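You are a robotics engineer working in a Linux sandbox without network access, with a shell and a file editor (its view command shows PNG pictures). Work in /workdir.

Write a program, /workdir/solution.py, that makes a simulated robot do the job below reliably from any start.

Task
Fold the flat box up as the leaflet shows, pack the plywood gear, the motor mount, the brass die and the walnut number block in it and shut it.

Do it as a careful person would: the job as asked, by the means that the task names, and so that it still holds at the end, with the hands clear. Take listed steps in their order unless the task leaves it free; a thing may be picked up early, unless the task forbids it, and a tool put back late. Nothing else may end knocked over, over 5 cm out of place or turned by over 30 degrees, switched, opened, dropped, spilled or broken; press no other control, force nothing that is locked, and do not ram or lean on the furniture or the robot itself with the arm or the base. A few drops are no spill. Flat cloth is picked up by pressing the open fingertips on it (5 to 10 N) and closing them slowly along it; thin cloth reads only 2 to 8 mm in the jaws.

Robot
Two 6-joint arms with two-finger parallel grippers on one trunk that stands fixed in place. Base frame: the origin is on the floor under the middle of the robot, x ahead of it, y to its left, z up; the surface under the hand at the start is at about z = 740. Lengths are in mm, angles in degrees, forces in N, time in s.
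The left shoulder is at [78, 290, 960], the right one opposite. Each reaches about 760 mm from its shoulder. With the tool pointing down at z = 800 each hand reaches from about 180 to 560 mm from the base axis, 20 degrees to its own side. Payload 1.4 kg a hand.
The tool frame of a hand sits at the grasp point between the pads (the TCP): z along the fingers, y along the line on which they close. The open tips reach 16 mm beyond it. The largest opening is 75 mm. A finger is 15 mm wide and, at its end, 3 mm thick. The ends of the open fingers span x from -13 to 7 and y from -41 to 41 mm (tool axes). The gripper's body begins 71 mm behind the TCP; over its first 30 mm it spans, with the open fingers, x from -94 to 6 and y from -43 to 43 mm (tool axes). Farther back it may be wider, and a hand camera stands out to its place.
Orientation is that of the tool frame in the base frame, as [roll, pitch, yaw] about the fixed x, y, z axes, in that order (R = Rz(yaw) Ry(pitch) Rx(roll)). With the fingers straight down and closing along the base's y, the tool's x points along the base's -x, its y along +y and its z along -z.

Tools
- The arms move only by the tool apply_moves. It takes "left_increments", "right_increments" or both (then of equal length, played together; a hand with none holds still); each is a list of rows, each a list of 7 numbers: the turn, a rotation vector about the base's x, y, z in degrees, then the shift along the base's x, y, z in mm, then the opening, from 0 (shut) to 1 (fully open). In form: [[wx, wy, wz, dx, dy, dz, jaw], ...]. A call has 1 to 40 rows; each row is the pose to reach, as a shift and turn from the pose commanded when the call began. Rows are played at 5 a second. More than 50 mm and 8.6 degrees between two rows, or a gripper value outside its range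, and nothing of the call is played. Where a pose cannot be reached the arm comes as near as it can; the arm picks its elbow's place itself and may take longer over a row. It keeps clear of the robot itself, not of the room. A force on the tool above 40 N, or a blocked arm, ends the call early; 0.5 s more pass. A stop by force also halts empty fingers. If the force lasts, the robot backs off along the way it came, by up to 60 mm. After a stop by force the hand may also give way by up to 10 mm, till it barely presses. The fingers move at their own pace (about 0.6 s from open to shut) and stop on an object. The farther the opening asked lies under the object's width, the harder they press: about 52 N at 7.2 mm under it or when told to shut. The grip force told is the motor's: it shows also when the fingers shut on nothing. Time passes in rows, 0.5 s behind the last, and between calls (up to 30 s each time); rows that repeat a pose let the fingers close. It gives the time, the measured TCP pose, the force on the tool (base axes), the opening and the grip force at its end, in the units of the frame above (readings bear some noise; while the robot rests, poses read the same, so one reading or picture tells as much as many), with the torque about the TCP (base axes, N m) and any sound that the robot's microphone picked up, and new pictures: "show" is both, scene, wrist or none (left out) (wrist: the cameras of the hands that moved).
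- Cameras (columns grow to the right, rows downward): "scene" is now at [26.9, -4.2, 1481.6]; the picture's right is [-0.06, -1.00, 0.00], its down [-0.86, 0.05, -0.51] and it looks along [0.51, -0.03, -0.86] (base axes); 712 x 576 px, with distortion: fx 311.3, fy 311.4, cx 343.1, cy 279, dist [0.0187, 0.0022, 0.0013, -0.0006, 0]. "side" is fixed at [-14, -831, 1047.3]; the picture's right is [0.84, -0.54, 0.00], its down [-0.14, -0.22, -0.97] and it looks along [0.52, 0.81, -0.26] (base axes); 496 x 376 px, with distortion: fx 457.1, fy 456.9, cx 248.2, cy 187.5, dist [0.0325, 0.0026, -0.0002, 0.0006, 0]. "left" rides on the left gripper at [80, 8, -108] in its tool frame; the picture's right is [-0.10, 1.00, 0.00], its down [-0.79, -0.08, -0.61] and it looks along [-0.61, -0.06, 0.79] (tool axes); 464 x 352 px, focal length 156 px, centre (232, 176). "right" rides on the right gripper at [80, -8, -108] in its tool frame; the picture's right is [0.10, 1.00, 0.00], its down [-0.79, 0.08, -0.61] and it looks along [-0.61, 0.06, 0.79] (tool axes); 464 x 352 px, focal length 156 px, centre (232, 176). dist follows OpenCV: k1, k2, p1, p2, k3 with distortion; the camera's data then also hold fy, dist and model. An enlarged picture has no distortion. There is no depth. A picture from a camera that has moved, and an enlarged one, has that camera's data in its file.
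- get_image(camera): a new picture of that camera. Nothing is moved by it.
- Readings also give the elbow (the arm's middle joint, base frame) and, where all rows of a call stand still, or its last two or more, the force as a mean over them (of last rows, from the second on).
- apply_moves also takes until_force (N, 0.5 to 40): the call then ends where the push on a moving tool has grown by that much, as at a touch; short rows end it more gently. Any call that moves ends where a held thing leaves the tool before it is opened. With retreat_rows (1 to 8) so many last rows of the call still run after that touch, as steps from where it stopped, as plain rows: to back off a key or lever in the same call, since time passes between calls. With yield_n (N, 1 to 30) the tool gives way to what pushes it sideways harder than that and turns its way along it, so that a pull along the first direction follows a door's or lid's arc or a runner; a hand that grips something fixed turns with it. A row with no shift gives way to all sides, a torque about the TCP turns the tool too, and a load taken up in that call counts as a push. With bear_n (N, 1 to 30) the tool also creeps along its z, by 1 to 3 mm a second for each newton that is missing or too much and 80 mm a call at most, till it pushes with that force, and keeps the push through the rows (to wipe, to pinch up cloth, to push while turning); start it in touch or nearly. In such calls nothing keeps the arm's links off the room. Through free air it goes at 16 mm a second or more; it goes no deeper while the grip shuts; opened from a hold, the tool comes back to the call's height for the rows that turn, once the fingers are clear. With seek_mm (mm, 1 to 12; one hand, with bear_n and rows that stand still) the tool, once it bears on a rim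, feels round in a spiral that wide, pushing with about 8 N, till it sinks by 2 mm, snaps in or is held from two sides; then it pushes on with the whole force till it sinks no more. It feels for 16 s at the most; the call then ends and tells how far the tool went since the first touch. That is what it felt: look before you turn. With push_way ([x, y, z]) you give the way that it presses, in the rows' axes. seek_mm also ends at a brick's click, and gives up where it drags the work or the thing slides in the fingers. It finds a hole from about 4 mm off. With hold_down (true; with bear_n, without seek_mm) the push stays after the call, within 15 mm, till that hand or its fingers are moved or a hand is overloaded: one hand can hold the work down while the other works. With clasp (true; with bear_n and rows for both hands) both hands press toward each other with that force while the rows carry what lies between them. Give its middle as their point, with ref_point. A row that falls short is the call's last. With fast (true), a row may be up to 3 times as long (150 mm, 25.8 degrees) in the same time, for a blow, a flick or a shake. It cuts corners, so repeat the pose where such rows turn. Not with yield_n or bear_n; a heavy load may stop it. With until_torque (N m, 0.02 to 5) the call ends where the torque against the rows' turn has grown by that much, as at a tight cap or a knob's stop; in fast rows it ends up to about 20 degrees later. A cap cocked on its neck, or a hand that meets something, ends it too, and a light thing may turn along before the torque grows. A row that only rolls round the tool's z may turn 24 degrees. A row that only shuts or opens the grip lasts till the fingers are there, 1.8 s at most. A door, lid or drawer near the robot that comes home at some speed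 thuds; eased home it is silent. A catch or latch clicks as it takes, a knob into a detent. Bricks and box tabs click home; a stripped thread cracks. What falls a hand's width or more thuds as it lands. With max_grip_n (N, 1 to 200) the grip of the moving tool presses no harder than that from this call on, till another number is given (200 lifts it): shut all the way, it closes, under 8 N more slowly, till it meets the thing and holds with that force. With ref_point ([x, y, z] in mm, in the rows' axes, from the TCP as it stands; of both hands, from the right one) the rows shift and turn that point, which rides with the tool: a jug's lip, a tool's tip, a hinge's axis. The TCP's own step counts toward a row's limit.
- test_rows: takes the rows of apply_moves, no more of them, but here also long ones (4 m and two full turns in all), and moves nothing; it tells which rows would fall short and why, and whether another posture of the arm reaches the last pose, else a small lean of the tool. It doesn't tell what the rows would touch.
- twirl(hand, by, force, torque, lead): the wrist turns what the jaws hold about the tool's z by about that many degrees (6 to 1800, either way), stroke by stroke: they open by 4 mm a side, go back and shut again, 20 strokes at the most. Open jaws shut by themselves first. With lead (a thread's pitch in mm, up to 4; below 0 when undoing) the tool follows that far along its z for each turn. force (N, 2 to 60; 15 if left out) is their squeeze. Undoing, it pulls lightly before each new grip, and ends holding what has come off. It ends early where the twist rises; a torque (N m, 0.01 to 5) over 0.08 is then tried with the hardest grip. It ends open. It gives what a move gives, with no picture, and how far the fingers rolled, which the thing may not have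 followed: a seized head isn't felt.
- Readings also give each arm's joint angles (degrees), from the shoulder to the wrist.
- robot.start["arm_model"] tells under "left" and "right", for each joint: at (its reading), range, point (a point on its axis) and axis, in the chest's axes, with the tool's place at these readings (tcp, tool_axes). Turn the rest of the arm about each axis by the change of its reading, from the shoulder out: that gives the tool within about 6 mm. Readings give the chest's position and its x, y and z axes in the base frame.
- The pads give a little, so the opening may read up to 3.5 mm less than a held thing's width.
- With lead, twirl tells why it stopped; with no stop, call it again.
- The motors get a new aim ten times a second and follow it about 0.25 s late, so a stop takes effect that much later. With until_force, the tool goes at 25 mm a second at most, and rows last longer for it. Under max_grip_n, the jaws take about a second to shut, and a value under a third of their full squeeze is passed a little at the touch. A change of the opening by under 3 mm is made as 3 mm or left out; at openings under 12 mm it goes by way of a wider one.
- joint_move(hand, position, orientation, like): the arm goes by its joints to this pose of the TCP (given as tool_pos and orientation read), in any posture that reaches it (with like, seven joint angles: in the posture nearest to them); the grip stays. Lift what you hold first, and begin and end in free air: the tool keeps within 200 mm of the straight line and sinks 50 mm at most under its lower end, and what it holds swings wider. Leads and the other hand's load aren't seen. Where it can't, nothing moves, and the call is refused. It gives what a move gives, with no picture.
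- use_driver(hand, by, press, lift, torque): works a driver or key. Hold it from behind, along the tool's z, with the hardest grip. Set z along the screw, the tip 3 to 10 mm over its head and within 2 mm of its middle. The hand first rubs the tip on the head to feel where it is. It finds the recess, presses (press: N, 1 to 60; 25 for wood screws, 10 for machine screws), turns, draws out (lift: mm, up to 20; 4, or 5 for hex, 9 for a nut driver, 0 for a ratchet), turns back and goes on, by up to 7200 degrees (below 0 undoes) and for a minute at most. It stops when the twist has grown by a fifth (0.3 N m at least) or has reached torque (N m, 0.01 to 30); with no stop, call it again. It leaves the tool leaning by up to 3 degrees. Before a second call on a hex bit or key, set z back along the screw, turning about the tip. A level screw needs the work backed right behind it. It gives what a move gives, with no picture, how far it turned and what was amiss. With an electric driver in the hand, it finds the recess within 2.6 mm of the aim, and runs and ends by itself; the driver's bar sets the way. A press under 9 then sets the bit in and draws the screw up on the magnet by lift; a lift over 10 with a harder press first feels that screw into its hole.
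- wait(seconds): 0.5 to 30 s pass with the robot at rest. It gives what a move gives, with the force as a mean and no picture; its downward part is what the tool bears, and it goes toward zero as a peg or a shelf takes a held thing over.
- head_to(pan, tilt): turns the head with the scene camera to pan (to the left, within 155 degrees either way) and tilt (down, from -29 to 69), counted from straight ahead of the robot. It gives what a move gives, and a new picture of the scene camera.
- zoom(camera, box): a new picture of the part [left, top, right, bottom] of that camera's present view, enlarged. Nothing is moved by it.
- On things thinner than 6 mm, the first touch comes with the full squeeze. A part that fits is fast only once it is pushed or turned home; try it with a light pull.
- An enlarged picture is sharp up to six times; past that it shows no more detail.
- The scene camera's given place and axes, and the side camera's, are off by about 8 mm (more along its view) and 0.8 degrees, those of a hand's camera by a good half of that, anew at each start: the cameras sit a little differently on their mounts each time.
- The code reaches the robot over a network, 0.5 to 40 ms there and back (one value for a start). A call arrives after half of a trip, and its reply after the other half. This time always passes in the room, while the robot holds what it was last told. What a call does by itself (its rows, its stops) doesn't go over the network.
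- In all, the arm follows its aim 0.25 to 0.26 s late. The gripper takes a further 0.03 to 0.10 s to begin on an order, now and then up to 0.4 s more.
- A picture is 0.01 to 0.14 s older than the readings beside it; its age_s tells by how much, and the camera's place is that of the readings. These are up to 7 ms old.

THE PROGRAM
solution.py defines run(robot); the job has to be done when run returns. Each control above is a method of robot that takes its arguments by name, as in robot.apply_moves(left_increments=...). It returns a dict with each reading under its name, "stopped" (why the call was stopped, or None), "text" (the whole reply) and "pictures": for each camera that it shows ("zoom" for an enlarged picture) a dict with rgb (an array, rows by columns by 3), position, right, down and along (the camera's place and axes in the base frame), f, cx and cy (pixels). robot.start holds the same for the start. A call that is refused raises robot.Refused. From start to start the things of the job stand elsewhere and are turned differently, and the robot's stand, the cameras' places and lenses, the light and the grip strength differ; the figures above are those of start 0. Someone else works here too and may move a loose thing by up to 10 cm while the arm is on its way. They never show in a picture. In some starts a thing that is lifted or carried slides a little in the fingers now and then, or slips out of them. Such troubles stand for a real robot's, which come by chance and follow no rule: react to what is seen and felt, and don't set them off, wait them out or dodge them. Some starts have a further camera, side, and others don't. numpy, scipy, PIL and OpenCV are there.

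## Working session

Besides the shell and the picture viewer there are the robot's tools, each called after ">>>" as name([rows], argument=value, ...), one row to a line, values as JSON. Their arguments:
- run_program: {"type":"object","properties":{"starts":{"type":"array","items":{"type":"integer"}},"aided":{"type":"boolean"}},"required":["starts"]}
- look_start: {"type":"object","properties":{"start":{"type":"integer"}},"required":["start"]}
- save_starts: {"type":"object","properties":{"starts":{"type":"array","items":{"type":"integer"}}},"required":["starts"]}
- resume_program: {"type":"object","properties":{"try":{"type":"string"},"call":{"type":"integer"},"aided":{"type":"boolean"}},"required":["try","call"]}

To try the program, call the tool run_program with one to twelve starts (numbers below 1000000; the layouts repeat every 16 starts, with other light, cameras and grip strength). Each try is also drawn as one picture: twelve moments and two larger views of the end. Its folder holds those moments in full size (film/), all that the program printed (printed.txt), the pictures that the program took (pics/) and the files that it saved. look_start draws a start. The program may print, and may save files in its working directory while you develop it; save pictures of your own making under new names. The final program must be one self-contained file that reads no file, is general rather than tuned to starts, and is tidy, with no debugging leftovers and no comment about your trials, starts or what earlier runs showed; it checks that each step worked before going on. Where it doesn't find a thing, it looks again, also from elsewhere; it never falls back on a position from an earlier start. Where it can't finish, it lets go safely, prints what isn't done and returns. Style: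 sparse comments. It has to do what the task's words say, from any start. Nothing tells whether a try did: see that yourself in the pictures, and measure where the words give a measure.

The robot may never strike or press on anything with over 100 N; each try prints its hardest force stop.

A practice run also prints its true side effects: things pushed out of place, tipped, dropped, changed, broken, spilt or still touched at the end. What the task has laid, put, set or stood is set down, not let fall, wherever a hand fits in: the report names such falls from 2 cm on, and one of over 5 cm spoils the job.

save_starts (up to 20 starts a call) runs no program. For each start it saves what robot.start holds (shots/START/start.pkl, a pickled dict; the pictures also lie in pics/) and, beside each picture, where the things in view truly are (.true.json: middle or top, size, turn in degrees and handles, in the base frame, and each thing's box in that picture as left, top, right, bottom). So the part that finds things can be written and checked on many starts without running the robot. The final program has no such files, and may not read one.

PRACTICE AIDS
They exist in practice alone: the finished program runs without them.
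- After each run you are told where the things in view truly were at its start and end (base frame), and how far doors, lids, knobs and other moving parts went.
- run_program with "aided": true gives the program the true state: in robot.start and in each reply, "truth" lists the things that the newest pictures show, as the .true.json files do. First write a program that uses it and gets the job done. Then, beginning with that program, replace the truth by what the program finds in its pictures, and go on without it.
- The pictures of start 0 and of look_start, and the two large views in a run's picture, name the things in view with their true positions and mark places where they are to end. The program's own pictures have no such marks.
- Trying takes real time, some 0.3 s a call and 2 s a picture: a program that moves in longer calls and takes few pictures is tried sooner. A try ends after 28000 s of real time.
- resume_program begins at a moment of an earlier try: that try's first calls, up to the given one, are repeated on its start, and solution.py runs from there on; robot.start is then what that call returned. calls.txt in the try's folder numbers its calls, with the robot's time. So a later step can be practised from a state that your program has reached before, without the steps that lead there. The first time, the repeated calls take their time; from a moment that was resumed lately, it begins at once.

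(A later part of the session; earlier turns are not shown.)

```bash
cd /workdir/dev; ls -la; wc -l *.py; cat modules.txt
```

```text
total 268
drwxr-xr-x 3 agent agent  4096 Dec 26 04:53 .
drwxr-xr-x 8 agent agent  4096 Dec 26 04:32 ..
-rw-r--r-- 1 agent agent  5508 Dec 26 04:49 belief.py
-rw-r--r-- 1 agent agent   717 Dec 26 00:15 build.py
-rw-r--r-- 1 agent agent  1360 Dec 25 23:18 cal1.py
-rw-r--r-- 1 agent agent  1545 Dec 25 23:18 cal2.py
-rw-r--r-- 1 agent agent  2957 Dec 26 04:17 dev.py
-rw-r--r-- 1 agent agent  4854 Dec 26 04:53 dry.py
-rw-r--r-- 1 agent agent  1233 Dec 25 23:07 e1.py
-rw-r--r-- 1 agent agent  1332 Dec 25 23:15 e2.py
-rw-r--r-- 1 agent agent  1824 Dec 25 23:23 e3.py
-rw-r--r-- 1 agent agent  1010 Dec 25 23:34 e4.py
-rw-r--r-- 1 agent agent  1790 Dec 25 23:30 e5.py
-rw-r--r-- 1 agent agent  3160 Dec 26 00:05 e6.py
-rw-r--r-- 1 agent agent   897 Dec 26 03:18 e7.py
-rw-r--r-- 1 agent agent  1181 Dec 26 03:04 e8.py
-rw-r--r-- 1 agent agent   267 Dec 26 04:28 e9.py
-rw-r--r-- 1 agent agent  2629 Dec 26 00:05 ex.py
-rw-r--r-- 1 agent agent 11276 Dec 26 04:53 fold.py
-rw-r--r-- 1 agent agent  2344 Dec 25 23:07 h0.py
-rw-r--r-- 1 agent agent  4966 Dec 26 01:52 hooks.py
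-rw-r--r-- 1 agent agent   649 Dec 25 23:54 k1.py
-rw-r--r-- 1 agent agent  2902 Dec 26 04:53 kin.py
-rw-r--r-- 1 agent agent   897 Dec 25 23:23 lib.py
-rw-r--r-- 1 agent agent   466 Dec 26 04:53 main.py
-rw-r--r-- 1 agent agent  4028 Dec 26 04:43 model.py
-rw-r--r-- 1 agent agent    73 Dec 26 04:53 modules.txt
-rw-r--r-- 1 agent agent  8148 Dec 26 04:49 motion.py
-rw-r--r-- 1 agent agent  1501 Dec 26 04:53 off.py
drwxr-xr-x 2 agent agent  4096 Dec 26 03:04 old
-rw-r--r-- 1 agent agent   528 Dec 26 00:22 olib.py
-rw-r--r-- 1 agent agent 15040 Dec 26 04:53 pack.py
-rw-r--r-- 1 agent agent 13465 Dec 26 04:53 plan.py
-rw-r--r-- 1 agent agent   502 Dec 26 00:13 see.py
-rw-r--r-- 1 agent agent  5758 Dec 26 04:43 shape.py
-rw-r--r-- 1 agent agent   852 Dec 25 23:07 showlog.py
-rw-r--r-- 1 agent agent 14186 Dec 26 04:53 strokes.py
-rw-r--r-- 1 agent agent  6974 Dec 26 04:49 survey.py
-rw-r--r-- 1 agent agent  1052 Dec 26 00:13 t1.py
-rw-r--r-- 1 agent agent  1681 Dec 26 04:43 t2.py
-rw-r--r-- 1 agent agent  1309 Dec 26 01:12 t3.py
-rw-r--r-- 1 agent agent   793 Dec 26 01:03 t4.py
-rw-r--r-- 1 agent agent  1070 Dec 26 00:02 top.py
-rw-r--r-- 1 agent agent 10266 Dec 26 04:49 vision.py
-rw-r--r-- 1 agent agent 12713 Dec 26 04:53 watch.py
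   123 belief.py
    17 build.py
    19 cal1.py
    23 cal2.py
    48 dev.py
    86 dry.py
    25 e1.py
    26 e2.py
    32 e3.py
    19 e4.py
    29 e5.py
    50 e6.py
    17 e7.py
    27 e8.py
     6 e9.py
    40 ex.py
   240 fold.py
    43 h0.py
   124 hooks.py
    13 k1.py
   101 kin.py
    16 lib.py
    13 main.py
    96 model.py
   180 motion.py
    33 off.py
    12 olib.py
   276 pack.py
   266 plan.py
     9 see.py
   128 shape.py
    17 showlog.py
   235 strokes.py
   125 survey.py
    17 t1.py
    26 t2.py
    23 t3.py
    24 t4.py
    19 top.py
   205 vision.py
   250 watch.py
  3078 total
kin shape model vision survey belief motion plan watch strokes fold pack
```

```bash
cd /workdir/dev; cat kin.py shape.py model.py
```

```text
import re
from collections import Counter
from itertools import takewhile

import numpy as np
import cv2
from scipy.spatial.transform import Rotation
from scipy import ndimage

SIGN = {'left': -1.0, 'right': 1.0}
Q_LOW = np.array([-148.0, -88.0, 2.0, -88.0, 2.0, -118.0])
Q_HIGH = np.array([173.0, 118.0, 175.0, 88.0, 178.0, 118.0])
UPPER, FORE, FORE_BEND, WRIST = 264.0, 252.24, 13.76, 74.0
TCP_IN_WRIST = np.array([44.0, 0.0, 166.3])
UP = np.array([0.0, 0.0, 1.0])


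def vec(*a):
    return np.array(a, float)


def unit(v):
    v = np.asarray(v, float)
    return v / np.linalg.norm(v)


def rx(a):
    c, s = np.cos(np.radians(a)), np.sin(np.radians(a))
    return np.array([[1, 0, 0], [0, c, -s], [0, s, c]])


def ry(a):
    c, s = np.cos(np.radians(a)), np.sin(np.radians(a))
    return np.array([[c, 0, s], [0, 1, 0], [-s, 0, c]])


def rz(a):
    c, s = np.cos(np.radians(a)), np.sin(np.radians(a))
    return np.array([[c, -s, 0], [s, c, 0], [0, 0, 1]])


def rot(v):
    return cv2.Rodrigues(np.radians(np.asarray(v, float)))[0]


def rotvec(R):
    return np.degrees(Rotation.from_matrix(R).as_rotvec())


def pose(R=np.eye(3), p=(0, 0, 0)):
    T = np.eye(4)
    T[:3, :3] = R
    T[:3, 3] = p
    return T


def inv(T):
    return pose(T[:3, :3].T, -T[:3, :3].T @ T[:3, 3])


def apply(T, p):
    return np.asarray(p, float) @ T[:3, :3].T + T[:3, 3]


def arm_root(side):
    return vec(60.0, -300.0 * SIGN[side], 960.0)


def chain(side, q):
    """Shoulder, elbow, wrist pitch joint, wrist centre and the tool's pose."""
    s = SIGN[side]
    Z = rz(s * q[0])
    shoulder = arm_root(side) + 20 * Z[:, 0]
    elbow = shoulder + UPPER * (Z @ ry(q[1]))[:, 2]
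    pitch = elbow + FORE * (Z @ ry(q[1] + q[2] - FORE_BEND))[:, 2]
    A = Z @ ry(q[1] + q[2] + q[3])
    wrist = pitch + WRIST * A[:, 2]
    R = A @ rx(s * (q[4] - 90)) @ rz(s * q[5])
    return shoulder, elbow, pitch, wrist, pose(R, wrist + R @ TCP_IN_WRIST)


def fk(side, q):
    return chain(side, q)[4]


def ik(side, T):
    """Joint angles, and how far the nearest joint is from its end (below 0: out of reach)."""
    s = SIGN[side]
    w = T[:3, 3] - T[:3, :3] @ TCP_IN_WRIST - arm_root(side)
    phi = np.degrees(np.arctan2(w[1], w[0]))
    M = rz(-phi) @ T[:3, :3]
    a = np.arctan2(M[0, 2], M[2, 2]) % (2 * np.pi)
    c = -np.degrees(np.arcsin(np.clip(M[1, 2], -1, 1)))
    d = np.degrees(np.arctan2(M[1, 0], M[1, 1]))
    r, h = np.hypot(w[0], w[1]) - 20 - WRIST * np.sin(a), w[2] - WRIST * np.cos(a)
    span = np.hypot(r, h)
    bend = np.arccos(np.clip((span ** 2 - UPPER ** 2 - FORE ** 2) / (2 * UPPER * FORE), -1, 1))
    q2 = np.degrees(np.arctan2(r, h) - np.arctan2(FORE * np.sin(bend), UPPER + FORE * np.cos(bend)))
    q3 = np.degrees(bend) + FORE_BEND
    q = vec(s * phi, q2, q3, np.degrees(a) - q2 - q3, 90 + s * c, s * d)
    return q, min((q - Q_LOW).min(), (Q_HIGH - q).min(), UPPER + FORE - span)


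TRUNK = vec(-80, -430, 790), vec(160, 430, 850)
TIP = vec(0, 0, 16)
DOWN = ry(180)
STIFFNESS = vec(1.15, 1.3, 1.25, 0.25, 0.22, 0.18)
# Balls (x, y, z, radius) in the tool's frame; a finger's y counts from its pad.
FINGER_BALLS = np.array([
    (3.5, 1, 13.5, 2.5), (-3, 1, 13.5, 2.5), (2, 2, 3, 4), (-13, 2, 1, 4), (1, 3, -12, 5), (-14, 3, -12, 5),
    (-28, 3, -13, 5), (-1, 6, -28, 8), (-22, 6, -28, 8), (-44, 5, -28, 7), (-3, 12, -49, 12), (-28, 12, -49, 12),
    (-52, 10, -47, 11), (-72, 8, -47, 9), (-90, 8, -51, 8)], float)
BODY_BALLS = np.array([(x, y, -76, 16) for x in (-6, -44, -82) for y in (-32, 0, 32)]
                      + [(-44, 0, z, 33) for z in (-105, -135, -165)]
                      + [(x, 0, -121, 10) for x in (5, 25, 45, 65)] + [(88, 0, -118, 27)], float)
RADII = np.r_[FINGER_BALLS[:, 3], FINGER_BALLS[:, 3], BODY_BALLS[:, 3], 35, 35, 40, 45, 40, 38, 38, 38, 52, 40, 40]
IS_FINGER = np.arange(len(RADII)) < 2 * len(FINGER_BALLS)
IS_TIP = IS_FINGER & (RADII < 4.5)
HAND = np.arange(len(RADII)) < 2 * len(FINGER_BALLS) + len(BODY_BALLS)
SHUT_FINGERS = np.array([(x, s * np.interp(d, (0, 28, 72), (2.7, 5, 23) if x > 0 else (2.7, 5, 14)), -d)
                         for d in np.arange(0, 56, 2.0) for x in (6, -5 - d) for s in (-1, 1)])


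def turns(axis, degrees):
    a = np.radians(np.asarray(degrees, float))
    R = np.zeros(a.shape + (3, 3))
    i, j = (axis + 1) % 3, (axis + 2) % 3
    R[..., axis, axis], R[..., i, i], R[..., j, j], R[..., j, i], R[..., i, j] = 1, np.cos(a), np.cos(a), np.sin(a), -np.sin(a)
    return R


def poses_of(R, p):
    T = np.zeros(np.broadcast_shapes(R.shape[:-2], np.shape(p)[:-1]) + (4, 4))
    T[..., :3, :3], T[..., :3, 3], T[..., 3, 3] = R, p, 1
    return T


def tip_poses(R, tip):
    """Tool poses with these orientations whose fingertips lie at these points."""
    return poses_of(R, tip - R @ TIP)


def lifted(T, d):
    T = np.array(T)
    T[..., :3, 3] += d
    return T


def many_ik(side, T):
    """Like ik, for an array of poses."""
    s, R = SIGN[side], T[..., :3, :3]
    w = T[..., :3, 3] - R @ TCP_IN_WRIST - arm_root(side)
    phi = np.degrees(np.arctan2(w[..., 1], w[..., 0]))
    M = turns(2, -phi) @ R
    a = np.arctan2(M[..., 0, 2], M[..., 2, 2]) % (2 * np.pi)
    c = -np.degrees(np.arcsin(np.clip(M[..., 1, 2], -1, 1)))
    d = np.degrees(np.arctan2(M[..., 1, 0], M[..., 1, 1]))
    r, h = np.hypot(w[..., 0], w[..., 1]) - 20 - WRIST * np.sin(a), w[..., 2] - WRIST * np.cos(a)
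    bend = np.arccos(np.clip((r * r + h * h - UPPER ** 2 - FORE ** 2) / (2 * UPPER * FORE), -1, 1))
    q2 = np.degrees(np.arctan2(r, h) - np.arctan2(FORE * np.sin(bend), UPPER + FORE * np.cos(bend)))
    q3 = np.degrees(bend) + FORE_BEND
    return np.stack([s * phi, q2, q3, np.degrees(a) - q2 - q3, 90 + s * c, s * d], -1)


def joint_room(q):
    """Degrees to the nearest end of a joint's range, or to a stretched elbow."""
    return np.minimum(np.minimum(q - Q_LOW, Q_HIGH - q).min(-1), (q[..., 2] - 30) / 2)


def links(side, q):
    """Each joint's place and the axes of the link behind it, for an array of joint angles."""
    s = SIGN[side]
    Z = turns(2, s * q[..., 0])
    shoulder = arm_root(side) + 20 * Z[..., 0]
    elbow = shoulder + UPPER * (Z @ turns(1, q[..., 1]))[..., 2]
    F = Z @ turns(1, q[..., 1] + q[..., 2])
    pitch = elbow + 245 * F[..., 2] - 60 * F[..., 0]
    A = Z @ turns(1, q[..., 1] + q[..., 2] + q[..., 3])
    R = A @ turns(0, s * (q[..., 4] - 90)) @ turns(2, s * q[..., 5])
    return shoulder, elbow, pitch, pitch + WRIST * A[..., 2], F, A, R


def compliance(side, q):
    """Degrees that each soft joint gives for a force (N) and a torque (N m) at the fingertips."""
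    shoulder, elbow, pitch, wrist, _, A, R = links(side, q)
    tip, s = wrist + R @ (TCP_IN_WRIST + TIP), SIGN[side]
    joints = [(arm_root(side), s * UP + 0 * tip), (shoulder, A[..., 1]), (elbow, A[..., 1]), (pitch, A[..., 1]),
              (wrist, s * A[..., 0]), (wrist, s * R[..., 2])]
    return np.stack([np.concatenate([np.cross(axis, tip - p) / 1000, axis], -1) for p, axis in joints], -2) / STIFFNESS[:, None]


def deflection(side, q, force):
    return (compliance(side, q)[..., :3] @ force[..., None])[..., 0]


def hand_balls(T, opening):
    """Centres of the balls that stand for a hand."""
    finger = FINGER_BALLS[:, :3]
    local = np.r_[finger, finger * (1, -1, 1), BODY_BALLS[:, :3]]
    spread = np.outer(np.r_[np.ones(len(finger)), -np.ones(len(finger)), np.zeros(len(BODY_BALLS))], (0, 0.5, 0))
    return T[..., None, :3, 3] + (local + np.asarray(opening, float)[..., None, None] * spread) @ np.swapaxes(T[..., :3, :3], -1, -2)


def arm_balls(side, q, opening):
    shoulder, elbow, pitch, wrist, F, A, R = links(side, q)
    hand = hand_balls(tip_poses(R, wrist + R @ (TCP_IN_WRIST + TIP)), opening)
    rest = [wrist - 48 * A[..., 0], wrist - 70 * A[..., 0], (wrist + pitch) / 2 - 30 * A[..., 0]]
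    rest += [pitch - k * F[..., 2] for k in (0, 45, 90, 135, 180)]
    rest += [elbow - 25 * F[..., 0], 0.7 * elbow + 0.3 * shoulder, 0.4 * elbow + 0.6 * shoulder]
    return np.concatenate([hand, np.stack(rest, -2)], -2)


def block_gap(points, low, high):
    d = np.maximum(low - points, points - high)
    out = np.maximum(d, 0)
    return np.sqrt(np.einsum('...i,...i', out, out)) + np.minimum(np.maximum(np.maximum(d[..., 0], d[..., 1]), d[..., 2]), 0)


def seen_from(T, points):
    return (points - T[..., None, :3, 3]) @ T[..., :3, :3]


def trunk_gap(balls):
    return (block_gap(balls, *TRUNK) - RADII).min(-1)


def arms_gap(a, b):
    square = (a * a).sum(-1)[..., :, None] + (b * b).sum(-1)[..., None, :] - 2 * a @ np.swapaxes(b, -1, -2)
    return (np.sqrt(np.maximum(square, 0)) - RADII - RADII[:, None]).min((-1, -2))


TABLE_Z = 740.0
CARD = 2.8
FLOOR_Z = TABLE_Z + CARD / 2


def mirrored(half):
    return half + [(u, -v) for u, v in half[::-1]]


def make_panels():
    """name: (parent, point on the crease, outward direction, outline), on the flat blank."""
    panels = {
        'base': (None, None, None, mirrored([(81.5, 86.5), (-81.5, 86.5)])),
        'front': ('base', (81.5, 0), (1, 0), mirrored([(132.5, 87.7), (88, 87.7), (81.5, 86.5)])),
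        'top': ('front', (132.5, 0), (1, 0), mirrored([(139.5, 83.4), (132.5, 83.4)])),
        'inner': ('top', (139.5, 0), (1, 0), mirrored(
            [(187.7, 30), (190.8, 32), (190.8, 63), (187.7, 65), (187.7, 80.5), (139.5, 83.2)])),
        'back': ('base', (-81.5, 0), (-1, 0), mirrored([(-81.5, 86.3), (-132.7, 86.3)])),
        'lid': ('back', (-132.7, 0), (-1, 0), mirrored([(-132.7, 82.5), (-285.7, 82.5)])),
        'flap': ('lid', (-285.7, 0), (-1, 0), mirrored([(-285.7, 77), (-328, 65.7)])),
    }
    ear = [(78.5, 89.6), (137, 89.6), (137, 125.3), (117, 135.2), (78.5, 135.2)]
    wing = [(-139, 82.4), (-140.5, 90), (-146, 100), (-157, 109.5), (-171, 118.3), (-185.3, 125),
            (-261.7, 125), (-278.5, 82.4)]
    for s, tag in ((1, '+'), (-1, '-')):
        panels['side' + tag] = ('base', (0, 86.5 * s), (0, s), [
            (78.5, 86.5 * s), (78.5, 137 * s), (-78.5, 137 * s), (-78.5, 86.5 * s)])
        for e, name in ((1, 'front_ear'), (-1, 'back_ear')):
            panels[name + tag] = ('side' + tag, (78.5 * e, 0), (e, 0), [(u * e, v * s) for u, v in ear])
        panels['wing' + tag] = ('lid', (0, 82.4 * s), (0, s), [(u, v * s) for u, v in wing])
    return panels


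PANELS = make_panels()


CREASES = [name for name in PANELS if name != 'base']
# On the flat blank: x along the crease, y outward over its panel.
CREASE_FRAMES = {name: pose(np.c_[np.cross(vec(*out, 0), UP), vec(*out, 0), UP], (*point, 0))
                 for name, (parent, point, out, _) in PANELS.items() if parent}


def panel_poses(box, angles):
    """Each panel's pose; an angle may be an array."""
    poses = {'base': box}
    for name, frame in CREASE_FRAMES.items():
        poses[name] = poses[PANELS[name][0]]
        if np.any(angles.get(name, 0)):
            poses[name] = poses[name] @ frame @ poses_of(turns(0, angles[name]), 0) @ inv(frame)
    return poses


def hangs_from(name, others):
    return name in others or name != 'base' and hangs_from(PANELS[name][0], others)


def box_pose(x, y, heading):
    return pose(rz(heading), (x, y, FLOOR_Z))


def outline(name, z=0.0):
    flat = np.array(PANELS[name][3], float)
    return np.c_[flat, np.full(len(flat), z)]


def outline_samples(step=6.0):
    """Points along every panel's rim, with the rim's direction."""
    samples = {}
    for name in PANELS:
        corners, points, along = outline(name), [], []
        for a, b in zip(corners, np.roll(corners, -1, 0)):
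            n = int(np.linalg.norm(b - a) / step)
            points += [a + (b - a) * (i + 0.5) / n for i in range(n)]
            along += [unit(b - a)] * n
        samples[name] = np.array(points), np.array(along)
    return samples


RIMS = outline_samples()
BLANK_CORNER, BLANK = vec(-332, -141), np.zeros((527, 282), np.uint8)
for number, panel_name in enumerate(PANELS, 1):
    cv2.fillPoly(BLANK, [np.int32((outline(panel_name)[:, 1::-1] - BLANK_CORNER[::-1] - 0.5) * 16)], number, shift=4)


def nearest_card(poses, eye, points):
    """How far along the rays from the eye through these points the first card lies; 1 is at the point."""
    depth = np.full(points.shape[:-1], np.inf)
    for number, T in enumerate(poses.values(), 1):
        start = seen_from(T, eye[..., None, :])
        ray = seen_from(T, points) - start
        t = -start[..., 2] / (ray[..., 2] + 1e-9)
        cell = np.clip(start[..., :2] + t[..., None] * ray[..., :2] - BLANK_CORNER, 0, np.array(BLANK.shape) - 1).astype(int)
        depth = np.where((BLANK[cell[..., 0], cell[..., 1]] == number) & (t > 0), np.minimum(t, depth), depth)
    return depth
```

```bash
cd /workdir/dev; cat vision.py survey.py belief.py
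```

```text
CARD_TINT, TABLE_TINT = 0.47, -0.31


def log_tint(rgb):
    return np.log((rgb[..., 0] + 3) / (rgb[..., 2] + 3))


def log_green(rgb):
    return np.log((rgb[..., 1] + 3) ** 2 / (rgb[..., 0] + 3) / (rgb[..., 2] + 3)) / 2


def between(values, low, high, soft):
    return np.clip(np.minimum(values - low, high - values) / soft + 0.5, 0, 1)


def colour_gains(name, picture):
    """Undoes a camera's colour cast, by the robot's grey and the peaks of card and table."""
    rgb = cv2.blur(picture['rgb'].astype(np.float32), (5, 5))
    if name == 'scene':
        view = View(picture)
        px = view.project(plan_grid((50, 0), (90, 400), 15, TRUNK[1][2]).reshape(-1, 3))
        grey = rgb[tuple(px[view.inside(px)].astype(int).T[::-1])]
    else:
        grey = rgb[-32:-2:2, 200:270:2].reshape(-1, 3)
    lit = rgb[rgb.mean(2) > 45][::7]
    tint = log_tint(lit)
    tries = np.median(log_tint(grey)) - 0.02 + np.linspace(-0.13, 0.13, 27)
    near = lambda value: np.exp(-0.5 * ((tint - value) / 0.04) ** 2).sum() + 20
    red = tries[np.argmax([near(w + CARD_TINT) * near(w + TABLE_TINT) for w in tries])]
    green = np.median(np.r_[log_green(lit[np.abs(tint - red - TABLE_TINT) < 0.05]) - 0.02, log_green(grey)])
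    return np.exp(np.float32([-red / 2, -green, red / 2]))


def plan_grid(centre, half, cell, z):
    xs, ys = (c + cell * np.arange(-(h // cell), h // cell + 1) for c, h in zip(centre, np.broadcast_to(half, 2)))
    return np.stack(np.meshgrid(xs, ys, [z], indexing='ij'), -1)[:, :, 0]


class View:
    def __init__(self, picture, gains=np.float32(1)):
        self.rgb = picture['rgb'].astype(np.float32)
        axes = np.array([picture['right'], picture['down'], picture['along']], float).T
        self.told = self.T = pose(Rotation.from_matrix(axes).as_matrix(), picture['position'])
        self.f = vec(picture['f'], picture.get('fy', picture['f']))
        self.c = vec(picture['cx'], picture['cy']) - 0.5
        self.dist = picture.get('dist')
        self.size = self.rgb.shape[1::-1]
        soft = np.minimum(cv2.GaussianBlur(self.rgb, (0, 0), 0.7) * gains, 255 * np.min(gains))
        self.tint, self.light, self.warm = log_tint(soft), soft.mean(2), soft[..., 0] - soft[..., 2]
        self.hue = cv2.GaussianBlur(log_green(soft) - 0.11 * self.tint, (0, 0), 1.0)
        self.card = between(self.tint, 0.27, 2, 0.1) * between(self.hue, -0.08, 0.12, 0.02)
        self.table = between(self.tint, -0.6, -0.16, 0.06) * between(self.hue, 0.0, 0.14, 0.02)
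        self.slopes = np.dstack([slope for image in (np.log(self.light + 8), 2.5 * self.tint)
                                 for slope in np.gradient(cv2.GaussianBlur(image, (0, 0), 0.9))[::-1]])

    def pixels(self, local):
        xy = local[..., :2] / np.maximum(local[..., 2:], 1.0)
        if self.dist is not None:
            k1, k2, p1, p2 = self.dist[:4]
            x, y = xy[..., 0], xy[..., 1]
            r2 = np.minimum(x * x + y * y, 4.0)
            gain = 1 + k1 * r2 + k2 * r2 * r2
            xy = np.stack([x * gain + 2 * p1 * x * y + p2 * (r2 + 2 * x * x),
                           y * gain + p1 * (r2 + 2 * y * y) + 2 * p2 * x * y], -1)
        return xy * self.f + self.c

    def project(self, points):
        local = apply(inv(self.T), points)
        return np.where(local[..., 2:] > 15, self.pixels(local), -99)

    def inside(self, px, margin=2):
        return ((px >= margin) & (px <= np.array(self.size) - 1 - margin)).all(-1)

    def sample(self, image, px):
        rows = np.float32(px.reshape(-1, *px.shape[-2:]))
        return cv2.remap(image, rows[..., 0], rows[..., 1], cv2.INTER_LINEAR).reshape(px.shape[:-1] + image.shape[2:])

    def fill(self, mask, corners, value, scale=1):
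        local, kept = apply(inv(self.T), corners), []
        for a, b in zip(local, np.roll(local, -1, 0)):
            if a[2] > 15:
                kept.append(a)
            if (a[2] > 15) != (b[2] > 15):
                kept.append(a + (b - a) * (15 - a[2]) / (b[2] - a[2]))
        if len(kept) > 2:
            px = (self.pixels(np.array(kept)) + 0.5) * scale - 0.5
            cv2.fillPoly(mask, [np.int32(np.round(px * 16))], value, shift=4)

    def silhouette(self, poses, scale=3):
        mask = np.zeros((self.size[1] * scale, self.size[0] * scale), np.uint8)
        for name, T in poses.items():
            for z in (-CARD / 2, 0, CARD / 2):
                self.fill(mask, apply(T, outline(name, z)), 1, scale)
        return mask


def match_rims(view, poses, reach, names):
    """Pairs points on the box's outline with the nearest card-to-table edge across it."""
    mask = view.silhouette(poses)
    covered = lambda px: view.sample(mask, (px + 0.5) * 3 - 0.5) > 0
    steps = np.arange(-reach - 3, reach + 3.01, 0.5)
    found = {}
    for name in names:
        points, along = RIMS[name]
        T = inv(view.T) @ poses[name]
        px = view.pixels(apply(T, points))
        tangent = view.pixels(apply(T, points + along)) - px
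        normal = tangent[:, ::-1] * (1, -1) / (np.linalg.norm(tangent, axis=1)[:, None] + 1e-9)
        rise = ((view.pixels(apply(T, points + UP * CARD / 2)) - px) * normal).sum(1)
        gap = (np.abs(rise) + 1.0)[:, None]
        ahead, behind = covered(px + normal * gap), covered(px - normal * gap)
        sign = np.where(ahead, -1.0, 1.0)
        rim = points + UP * CARD / 2 * np.sign(rise * sign)[:, None]
        normal = normal * sign[:, None]
        px = view.pixels(apply(T, rim))
        keep = (ahead != behind) & view.inside(px, 4) & (apply(T, rim)[:, 2] > 40)
        keep &= ~covered(px + normal * 3.5) & covered(px - normal * 3)
        if not keep.any():
            continue
        rim, px, normal = rim[keep], px[keep], normal[keep]
        line = px[:, None] + normal[:, None] * steps[:, None]
        warm, tint = view.sample(view.warm, line), view.sample(view.tint, line)
        drop = warm[:, 4:-8] - warm[:, 8:-4]
        valid = (tint[:, :-12] > CARD_TINT - 0.2) & (tint[:, 12:] < TABLE_TINT + 0.22)
        valid &= view.inside(line[:, :-12], 0) & view.inside(line[:, 12:], 0)
        score = drop * valid / (1 + (steps[6:-6] / reach) ** 2)
        best = score.argmax(1)
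        rows = np.flatnonzero(score.max(1) > 4)
        if not len(rows):
            continue
        window = best[rows, None] + np.arange(1, 12)
        fall = np.maximum(warm[rows[:, None], window - 1] - warm[rows[:, None], window + 1], 0) ** 2
        shift = (fall * steps[window]).sum(1) / (fall.sum(1) + 1e-9)
        found[name] = rim[rows], normal[rows], px[rows] + normal[rows] * shift[:, None]
    return found


def rim_errors(view, T, poses, found):
    back = inv(T)
    errors = [((view.pixels(apply(back @ poses[name], rim)) - seen) * normal).sum(1)
              for name, (rim, normal, seen) in found.items()]
    return np.concatenate(errors) if errors else np.zeros(0)


def nudge(x):
    return pose(rot(x[3:6]), x[:3])


def rim_points(poses, names):
    """Points on the rims of these panels and the rims' directions there."""
    frames = np.broadcast_arrays(*[poses[name] for name in names])
    turned = [np.stack(RIMS[name], 0)[:, None] @ np.swapaxes(T.reshape(-1, 4, 4)[:, :3, :3], 1, 2) for name, T in zip(names, frames)]
    return (np.concatenate([p + T[..., None, :3, 3] for (p, _), T in zip(turned, frames)], 1),
            np.concatenate([along for _, along in turned], 1))


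def rim_evidence(view, poses, names):
    """What a picture says of each point on these panels' rims [shape, point]: above 0 for it, below 0 against it."""
    points, along = rim_points(poses, names)
    eye = view.T[:3, 3]
    distance = np.linalg.norm(points - eye, axis=-1)
    across = np.cross(points - eye, along)
    length = np.linalg.norm(across, axis=-1)
    across /= length[..., None] + 1e-9
    off = across * (3 + 1.6 * distance / view.f[0])[..., None]
    probes = np.stack([points - off, points, points + off])
    depth = np.minimum(nearest_card(poses, eye, probes), 9)
    covered, depth = depth[::2] < 9, (depth - 1) * distance
    px = view.project(probes)
    card, table = view.sample(view.card, px) > 0.5, view.sample(view.table, px) > 0.5
    shown = (depth[1] > -5) & (np.abs(depth[0] + depth[2]) > 2.5) & (length > 0.35 * distance) & view.inside(px).all(0)
    wrong = np.where(covered, table[::2], card[::2]).any(0)
    veiled = (covered & ~card[::2]).any(0) | ~card.any(0)
    tangent = view.project(points + along) - px[1]
    tangent /= np.linalg.norm(tangent, axis=-1)[..., None] + 1e-9
    slopes = view.sample(view.slopes, view.project(np.stack([points + k * across for k in (-1.4, 0, 1.4)])))
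    slopes = slopes.reshape(slopes.shape[:-1] + (2, 2))
    lengthwise = slopes[..., 0] * tangent[..., None, 0] + slopes[..., 1] * tangent[..., None, 1]
    crosswise = slopes[..., 0] * tangent[..., None, 1] - slopes[..., 1] * tangent[..., None, 0]
    edge = np.maximum(np.abs(crosswise) - 2 * np.abs(lengthwise), 0).sum(-1).mean(0)
    value = edge / (edge + 0.07) * 1.5 - 0.35 + 0.3 * (~covered & table[::2]).any(0)
    return shown * np.where(wrong, -1, np.where(veiled, 0, value))


def find_box(view, angles, near):
    """The box's place and heading in a wide view, and how well it fits. Its walls are taken to look as they would from near."""
    cell, eye = 5.0, view.T[:3, 3]
    grid = plan_grid((400, 0), (750, 950), cell, FLOOR_Z)
    px = view.project(grid)
    card = view.sample(view.card, px)
    votes = card - view.sample(view.table, px) - 0.15 * (1 - card)
    best = (-np.inf,)
    for heading in range(-180, 180, 3):
        shape = np.zeros((161, 161), np.uint8)
        for name, T in panel_poses(box_pose(*near, heading), angles).items():
            rays = apply(T, outline(name)) - eye
            corners = (eye + rays * (FLOOR_Z - eye[2]) / rays[:, 2:])[:, :2] - near
            cv2.fillPoly(shape, [np.int32((corners[:, ::-1] / cell + 80) * 16)], 1, shift=4)
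        template = 2.0 * shape - cv2.dilate(shape, np.ones((11, 11), np.uint8))
        score = cv2.matchTemplate(np.float32(votes), np.float32(template), cv2.TM_CCORR)
        i, j = np.unravel_index(score.argmax(), score.shape)
        best = max(best, (score[i, j] / shape.sum(), *grid[i + 80, j + 80, :2], heading))
    return vec(*best[1:]), best[0]


PARTS = {'plywood gear': vec(51, 51, 18), 'motor mount': vec(56, 40, 16), 'brass die': vec(34, 34, 16),
         'walnut number block': vec(58, 36, 18)}
# Ranges of tint and hue.
PART_COLOURS = {'plywood gear': (0.3, 0.8, -0.045, 0.035), 'motor mount': (-0.18, 0.25, -0.05, 0.06),
                'brass die': (0.5, 1.6, 0.04, 0.2), 'walnut number block': (0.35, 1.1, -0.17, -0.045)}
LEAFLET, LEAFLET_SLOPE = vec(420, 335), 63


def find_table(views):
    """The table's top as a block, with x pointing away from the robot, and the walls at its other edges."""
    grid = plan_grid((450, 0), 1100, 5, TABLE_Z)
    px = views[-1].project(grid)
    table, inside = views[-1].sample(np.max([view.table for view in views], 0), px) > 0.5, views[-1].inside(px)
    labels = ndimage.label(ndimage.binary_opening(table, iterations=2))[0]
    table = (labels > 0) & (np.bincount(labels.ravel())[labels] > 200)
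    rim = table & ~ndimage.binary_erosion(table)
    points, clear = grid[rim], ndimage.binary_erosion(inside, iterations=3)[rim]
    ways = turns(2, np.arange(0, 360, 0.5))[:, :, 0]
    reach = points @ ways.T
    ends = np.quantile(reach, 0.995, 0)
    support = (np.abs(reach[clear] - ends + 3) < 6).sum(0)
    sides = support.reshape(4, -1).sum(0).argmax() + 180 * np.arange(4)
    sides = np.roll(sides, 2 - ends[sides].argmin())
    T = pose(rz(sides[0] / 2), (0, 0, TABLE_Z))
    walls = {'wall %d' % k: (pose(rz(i / 2), ways[i] * (ends[i] + 150 * (support[i] < 20))), vec(0, -2000, 0), vec(500, 2000, 2500))
             for k, i in enumerate(sides) if k != 2}
    return (T, np.r_[-ends[sides[2:]], -500], np.r_[ends[sides[:2]], 500]), walls


def find_leaflet(views, table):
    """The leaflet leans away from the robot. Gives it as a block, and the share of its outline that shows."""
    view = views[-1]
    blue = np.max([v.table for v in views], 0)
    bright = np.median(view.light[view.table > 0.5]) * 1.2
    paper = np.max([between(v.tint, -0.05, 0.3, 0.06) * (v.light > bright) for v in views], 0) * (1 - blue)
    half = LEAFLET[0] / 2
    rim = np.array([(x, 0, 0, -1) for x in np.linspace(-half, half, 22)[1:-1]]
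                   + [(s * half, y, s, 0) for s in (-1, 1) for y in np.arange(10, 160, 20)])

    def scores(places, heading, off):
        R = rz(heading - 90) @ rx(LEAFLET_SLOPE)
        inner, outer = (view.project(places[..., None, :] + (rim[:, :2] + k * rim[:, 2:]) @ R[:, :2].T) for k in (-off, off))
        return (view.sample(paper, inner) * (0.1 + view.sample(blue, outer)) - view.sample(blue, inner)).mean(-1)

    best = 0, np.degrees(np.arctan2(table[0][1, 0], table[0][0, 0])), 600, -100
    for span, cell, turn in ((500, 12, 25), (15, 3, 5)):
        grid, middle, best = plan_grid(best[2:], span, cell, TABLE_Z).reshape(-1, 3), best[1], (-np.inf,)
        for heading in middle + np.linspace(-turn, turn, 11):
            score = scores(grid, heading, cell + 3)
            best = max(best, (score.max(), heading, *grid[score.argmax(), :2]))
    T = pose(rz(best[1] - 90) @ rx(LEAFLET_SLOPE), (*best[2:], TABLE_Z))
    return (T, vec(-half, 0, -150), vec(half, LEAFLET[1], 0)), best[0]


def find_things(view, table, known):
    """Low blocks round the small, coloured things on the table, apart from the outlines that are known."""
    mask = np.zeros(view.size[::-1], np.uint8)
    for corners in known:
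        view.fill(mask, corners, 1)
    grid = plan_grid((450, 0), 900, 3, TABLE_Z)
    px = view.project(grid)
    coloured = (np.abs(view.tint) > 0.25) | (view.hue > 0.1)
    other = view.sample(coloured * (1 - view.table), px) > 0.5
    other &= (block_gap(apply(inv(table[0]), grid), *table[1:]) < -10) & ~ndimage.binary_dilation(view.sample(mask, px), iterations=5)
    labels = ndimage.label(ndimage.binary_opening(ndimage.binary_fill_holes(other), iterations=3))[0]
    things = []
    for number, window in enumerate(ndimage.find_objects(labels), 1):
        centre, size, turn = cv2.minAreaRect(np.float32(grid[window][labels[window] == number][:, :2]))
        if max(size) < 190:
            things.append((pose(rz(turn), (*centre, TABLE_Z)), -vec(*size, 0) / 2, vec(*size, 64) / 2))
    return things


def top_of(block):
    T, low, high = block
    return apply(T, [(x, y, high[2]) for x, y in (low[:2], (high[0], low[1]), high[:2], (low[0], high[1]))])


def is_gone(view, block):
    """Whether the bare table shows where something lay."""
    T, low, high = block
    points = plan_grid((0, 0), 0.6 * high[:2], 3, high[2] / 2).reshape(-1, 3)
    return view.sample(view.table, view.project(apply(T, points))).mean() > 0.6


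def part_face(name, points):
    """How much of its colour a part's top face has at these points of its own plane."""
    x, y = np.abs(points[..., 0]), np.abs(points[..., 1])
    radius, half = np.hypot(x, y), PARTS[name] / 2
    if name == 'plywood gear':
        depth = np.minimum(22.4 + 3.2 * np.clip(2 * np.cos(16 * np.arctan2(y, x)), -1, 1) - radius, radius - 4)
    elif name == 'brass die':
        depth = half[0] - radius
    else:
        depth = np.minimum(half[0] - x, half[1] - y)
        depth = np.minimum(depth, radius - 11 if name == 'motor mount' else np.maximum(np.maximum(x - 20, y - 5), 0.2))
    return np.clip(depth / 2 + 0.5, 0, 1)


def find_part(view, name, centre, span, floor=TABLE_Z):
    """The pose of a part's underside within span of a place, and how well it matches (1 at best)."""
    size, colours = PARTS[name], PART_COLOURS[name]
    like = between(view.tint, *colours[:2], 0.1) * between(view.hue, *colours[2:], 0.025)
    best = 0, 0, *centre[:2]
    step = {'plywood gear': 4.5, 'brass die': 180}.get(name, 12)
    yaws, lean = np.arange(0, 22 if name == 'plywood gear' else 180, step), np.zeros(2)
    for span, cell in ((span, 2), (6, 1)):
        patch = plan_grid((0, 0), np.hypot(*size[:2]) / 2 + 3, cell, 0)
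        grid = plan_grid(best[2:], span + patch.max(), cell, floor + size[2])
        px = view.project(grid)
        light = view.sample(view.light, px) + 1
        image = view.sample(like, px) * light / cv2.dilate(cv2.blur(light, (5, 5)), np.ones((24 // cell,) * 2, np.uint8))
        best = (-np.inf,)
        for yaw in yaws:
            top, *sides = (part_face(name, (patch - np.r_[k * lean, 0]) @ rz(yaw)) for k in (0, 0.3, 0.6, 0.9))
            template = np.float32(np.maximum(top, 0.4 * np.max(sides, 0)))
            score = cv2.matchTemplate(image, template, cv2.TM_CCOEFF_NORMED)
            score *= np.clip(cv2.matchTemplate(image, template, cv2.TM_CCORR) / template.sum() / 0.4, 0, 1)
            i, j = np.unravel_index(score.argmax(), score.shape)
            best = max(best, (score[i, j], yaw, *grid[i + len(patch) // 2, j + len(patch) // 2, :2]))
        ray = view.T[:3, 3] - (*best[2:], floor + size[2])
        yaws, lean = best[1] + np.linspace(-0.7, 0.7, 9) * step, ray[:2] / (ray[2] + size[2]) * size[2]
    return pose(rz(best[1] * (size[0] != size[1])), (*best[2:], floor)), best[0]


OTHER = {'left': 'right', 'right': 'left'}
CAMERA_IN_TOOL = {'left': pose(rz(95.6) @ rx(-37.8), (80, 8, -108)),
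                  'right': pose(rz(84.4) @ rx(-37.8), (80, -8, -108))}
# Joint zeros, camera mount, sag per N m, arm mount, play in the gears.
ARM_SPREAD = np.r_[[2.0] * 6, [3.0] * 3, [0.4] * 3, 0.1, 0.15, 0.6, 1.0, [3.0] * 3, [0.5] * 3, [0.12] * 6]
ARM_MEAN = np.r_[np.zeros(12), 0.08, 0.08, 0.7, 1.0, np.zeros(6), [0.08] * 6]


def joint_loads(side, q):
    """Gravity's torque on each joint, roughly, less that of an ordinary posture."""
    shoulder, elbow, pitch, wrist, T = chain(side, q)
    Z = rz(SIGN[side] * q[0])
    across, bend = Z[:, 1], SIGN[side] * (Z @ ry(q[1] + q[2] + q[3]))[:, 0]
    masses = vec(1.2, 1.0, 0.45, 0.4, 0.65) * 0.00981
    centres = np.array([(shoulder + elbow) / 2, (elbow + pitch) / 2, (pitch + wrist) / 2, wrist,
                        wrist + 56 * T[:3, 2]])

    def torque(point, axis, first):
        arm = masses[first:] @ (centres[first:] - point)
        return arm[0] * axis[1] - arm[1] * axis[0]

    return vec(0, torque(shoulder, across, 0) - 8, torque(elbow, across, 1) - 5, torque(pitch, across, 2),
               torque(wrist, bend, 4), 0)


def true_tool(side, errors, q, lag=np.zeros(6)):
    sag = np.r_[0, errors[12:16], 0] * joint_loads(side, q)
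    q = q + errors[:6] + sag + errors[22:28] * np.tanh(3 * lag)
    root = pose(p=arm_root(side))
    return root @ nudge(errors[16:22]) @ inv(root) @ fk(side, q)


class Belief:
    """One Gaussian over the errors of arms and cameras, the box's place and its creases."""
    parts = {'left': slice(0, 28), 'right': slice(28, 56), 'scene': slice(56, 62), 'box': slice(62, 65),
             'creases': slice(65, 65 + len(CREASES))}

    def __init__(self):
        self.guess = {}
        self.x = np.r_[ARM_MEAN, ARM_MEAN, np.zeros(9 + len(CREASES))]
        self.P = np.diag(np.r_[ARM_SPREAD, ARM_SPREAD, 5, 5, 9, 0.7, 0.7, 0.7, 30, 30, 5,
                               np.full(len(CREASES), 0.02)] ** 2)

    def __getitem__(self, name):
        if name in CREASES:
            return self.x[65 + CREASES.index(name)]
        return self.x[self.parts[name]]

    def box(self):
        return box_pose(*self['box'])

    def angles(self):
        return dict(zip(CREASES, self['creases']))

    def panels(self):
        return panel_poses(self.box(), self.angles())

    def spread(self, name):
        i = 65 + CREASES.index(name)
        return np.sqrt(self.P[i, i])

    def expect(self, name, angle, spread):
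        i = 65 + CREASES.index(name)
        self.x[i] = self.guess[name] = angle
        self.P[i, :] = self.P[:, i] = 0
        self.P[i, i] = spread ** 2

    def vague(self):
        return [name for name in CREASES if self.spread(name) > 4]

    def sure(self):
        """The panels whose place is known."""
        return [name for name in PANELS if not hangs_from(name, self.vague())]

    def put_box(self, place, shift, turn):
        self.x[62:65] = place
        self.P[62:65, :] = self.P[:, 62:65] = 0
        self.loosen(shift, turn)

    def loosen(self, shift, turn):
        self.P[62:65, 62:65] += np.diag(vec(shift, shift, turn) ** 2)

    def camera(self, view, errors):
        if view.name == 'scene':
            return view.told @ nudge(errors)
        return true_tool(view.name, errors, view.q, view.lag) @ CAMERA_IN_TOOL[view.name] @ nudge(errors[6:12])

    def observe(self, view, names, reaches=(10, 6, 4, 3)):
        """Updates the belief with the box's outline in a picture. Gives the count of points that fit."""
        own = np.arange(len(self.x))[self.parts[view.name]]
        loose = [i for i in range(62, len(self.x)) if self.P[i, i] > 0.05 ** 2]
        n = len(self.x)
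        jitter = vec(0.5, 0.5, 0.4, 0.1, 0.1, 0.1) * (0.3 if view.name == 'scene' else 1)
        prior = np.zeros((n + 6, n + 6))
        prior[:n, :n], prior[n:, n:] = np.linalg.inv(self.P), np.diag(jitter ** -2)
        x0 = np.r_[self.x, np.zeros(6)]
        x = x0.copy()
        poses_at = lambda x: panel_poses(box_pose(*x[62:65]), dict(zip(CREASES, x[65:n])))
        for reach in reaches:
            mount = self.camera(view, x[own])
            view.T, poses = mount @ nudge(x[n:]), poses_at(x)
            found = match_rims(view, poses, reach, names)
            e = rim_errors(view, view.T, poses, found)
            J = np.zeros((len(e), n + 6))
            for k, d in enumerate(np.eye(6) * 0.01):
                J[:, n + k] = (rim_errors(view, view.T @ nudge(d), poses, found) - e) / 0.01
            for i, d in zip(own, np.eye(len(own)) * 0.01):
                D = inv(mount) @ self.camera(view, x[own] + d)
                J[:, i] = J[:, n:] @ np.r_[D[:3, 3], np.degrees([D[2, 1], D[0, 2], D[1, 0]])] / 0.01
            for i in loose:
                J[:, i] = (rim_errors(view, view.T, poses_at(x + np.eye(n + 6)[i] * 0.01), found) - e) / 0.01
            step = np.zeros(n + 6)
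            for scale in np.geomspace(reach, max(reach / 3.5, 0.8), 6):
                w = 0.4 / max(reach / 3.5, 0.8) ** 2 / (1 + ((e + J @ step) / scale) ** 2) ** 2
                H = J.T @ (J * w[:, None]) + prior
                step = -np.linalg.solve(H, J.T @ (w * e) + prior @ (x - x0))
            x += step
        view.T, view.found = self.camera(view, x[own]) @ nudge(x[n:]), found
        view.surprise = (x - x0) @ prior @ (x - x0)
        self.x, self.P = x[:n], np.linalg.inv(H)[:n, :n]
        return int((np.abs(e + J @ step) < 1).sum())
```

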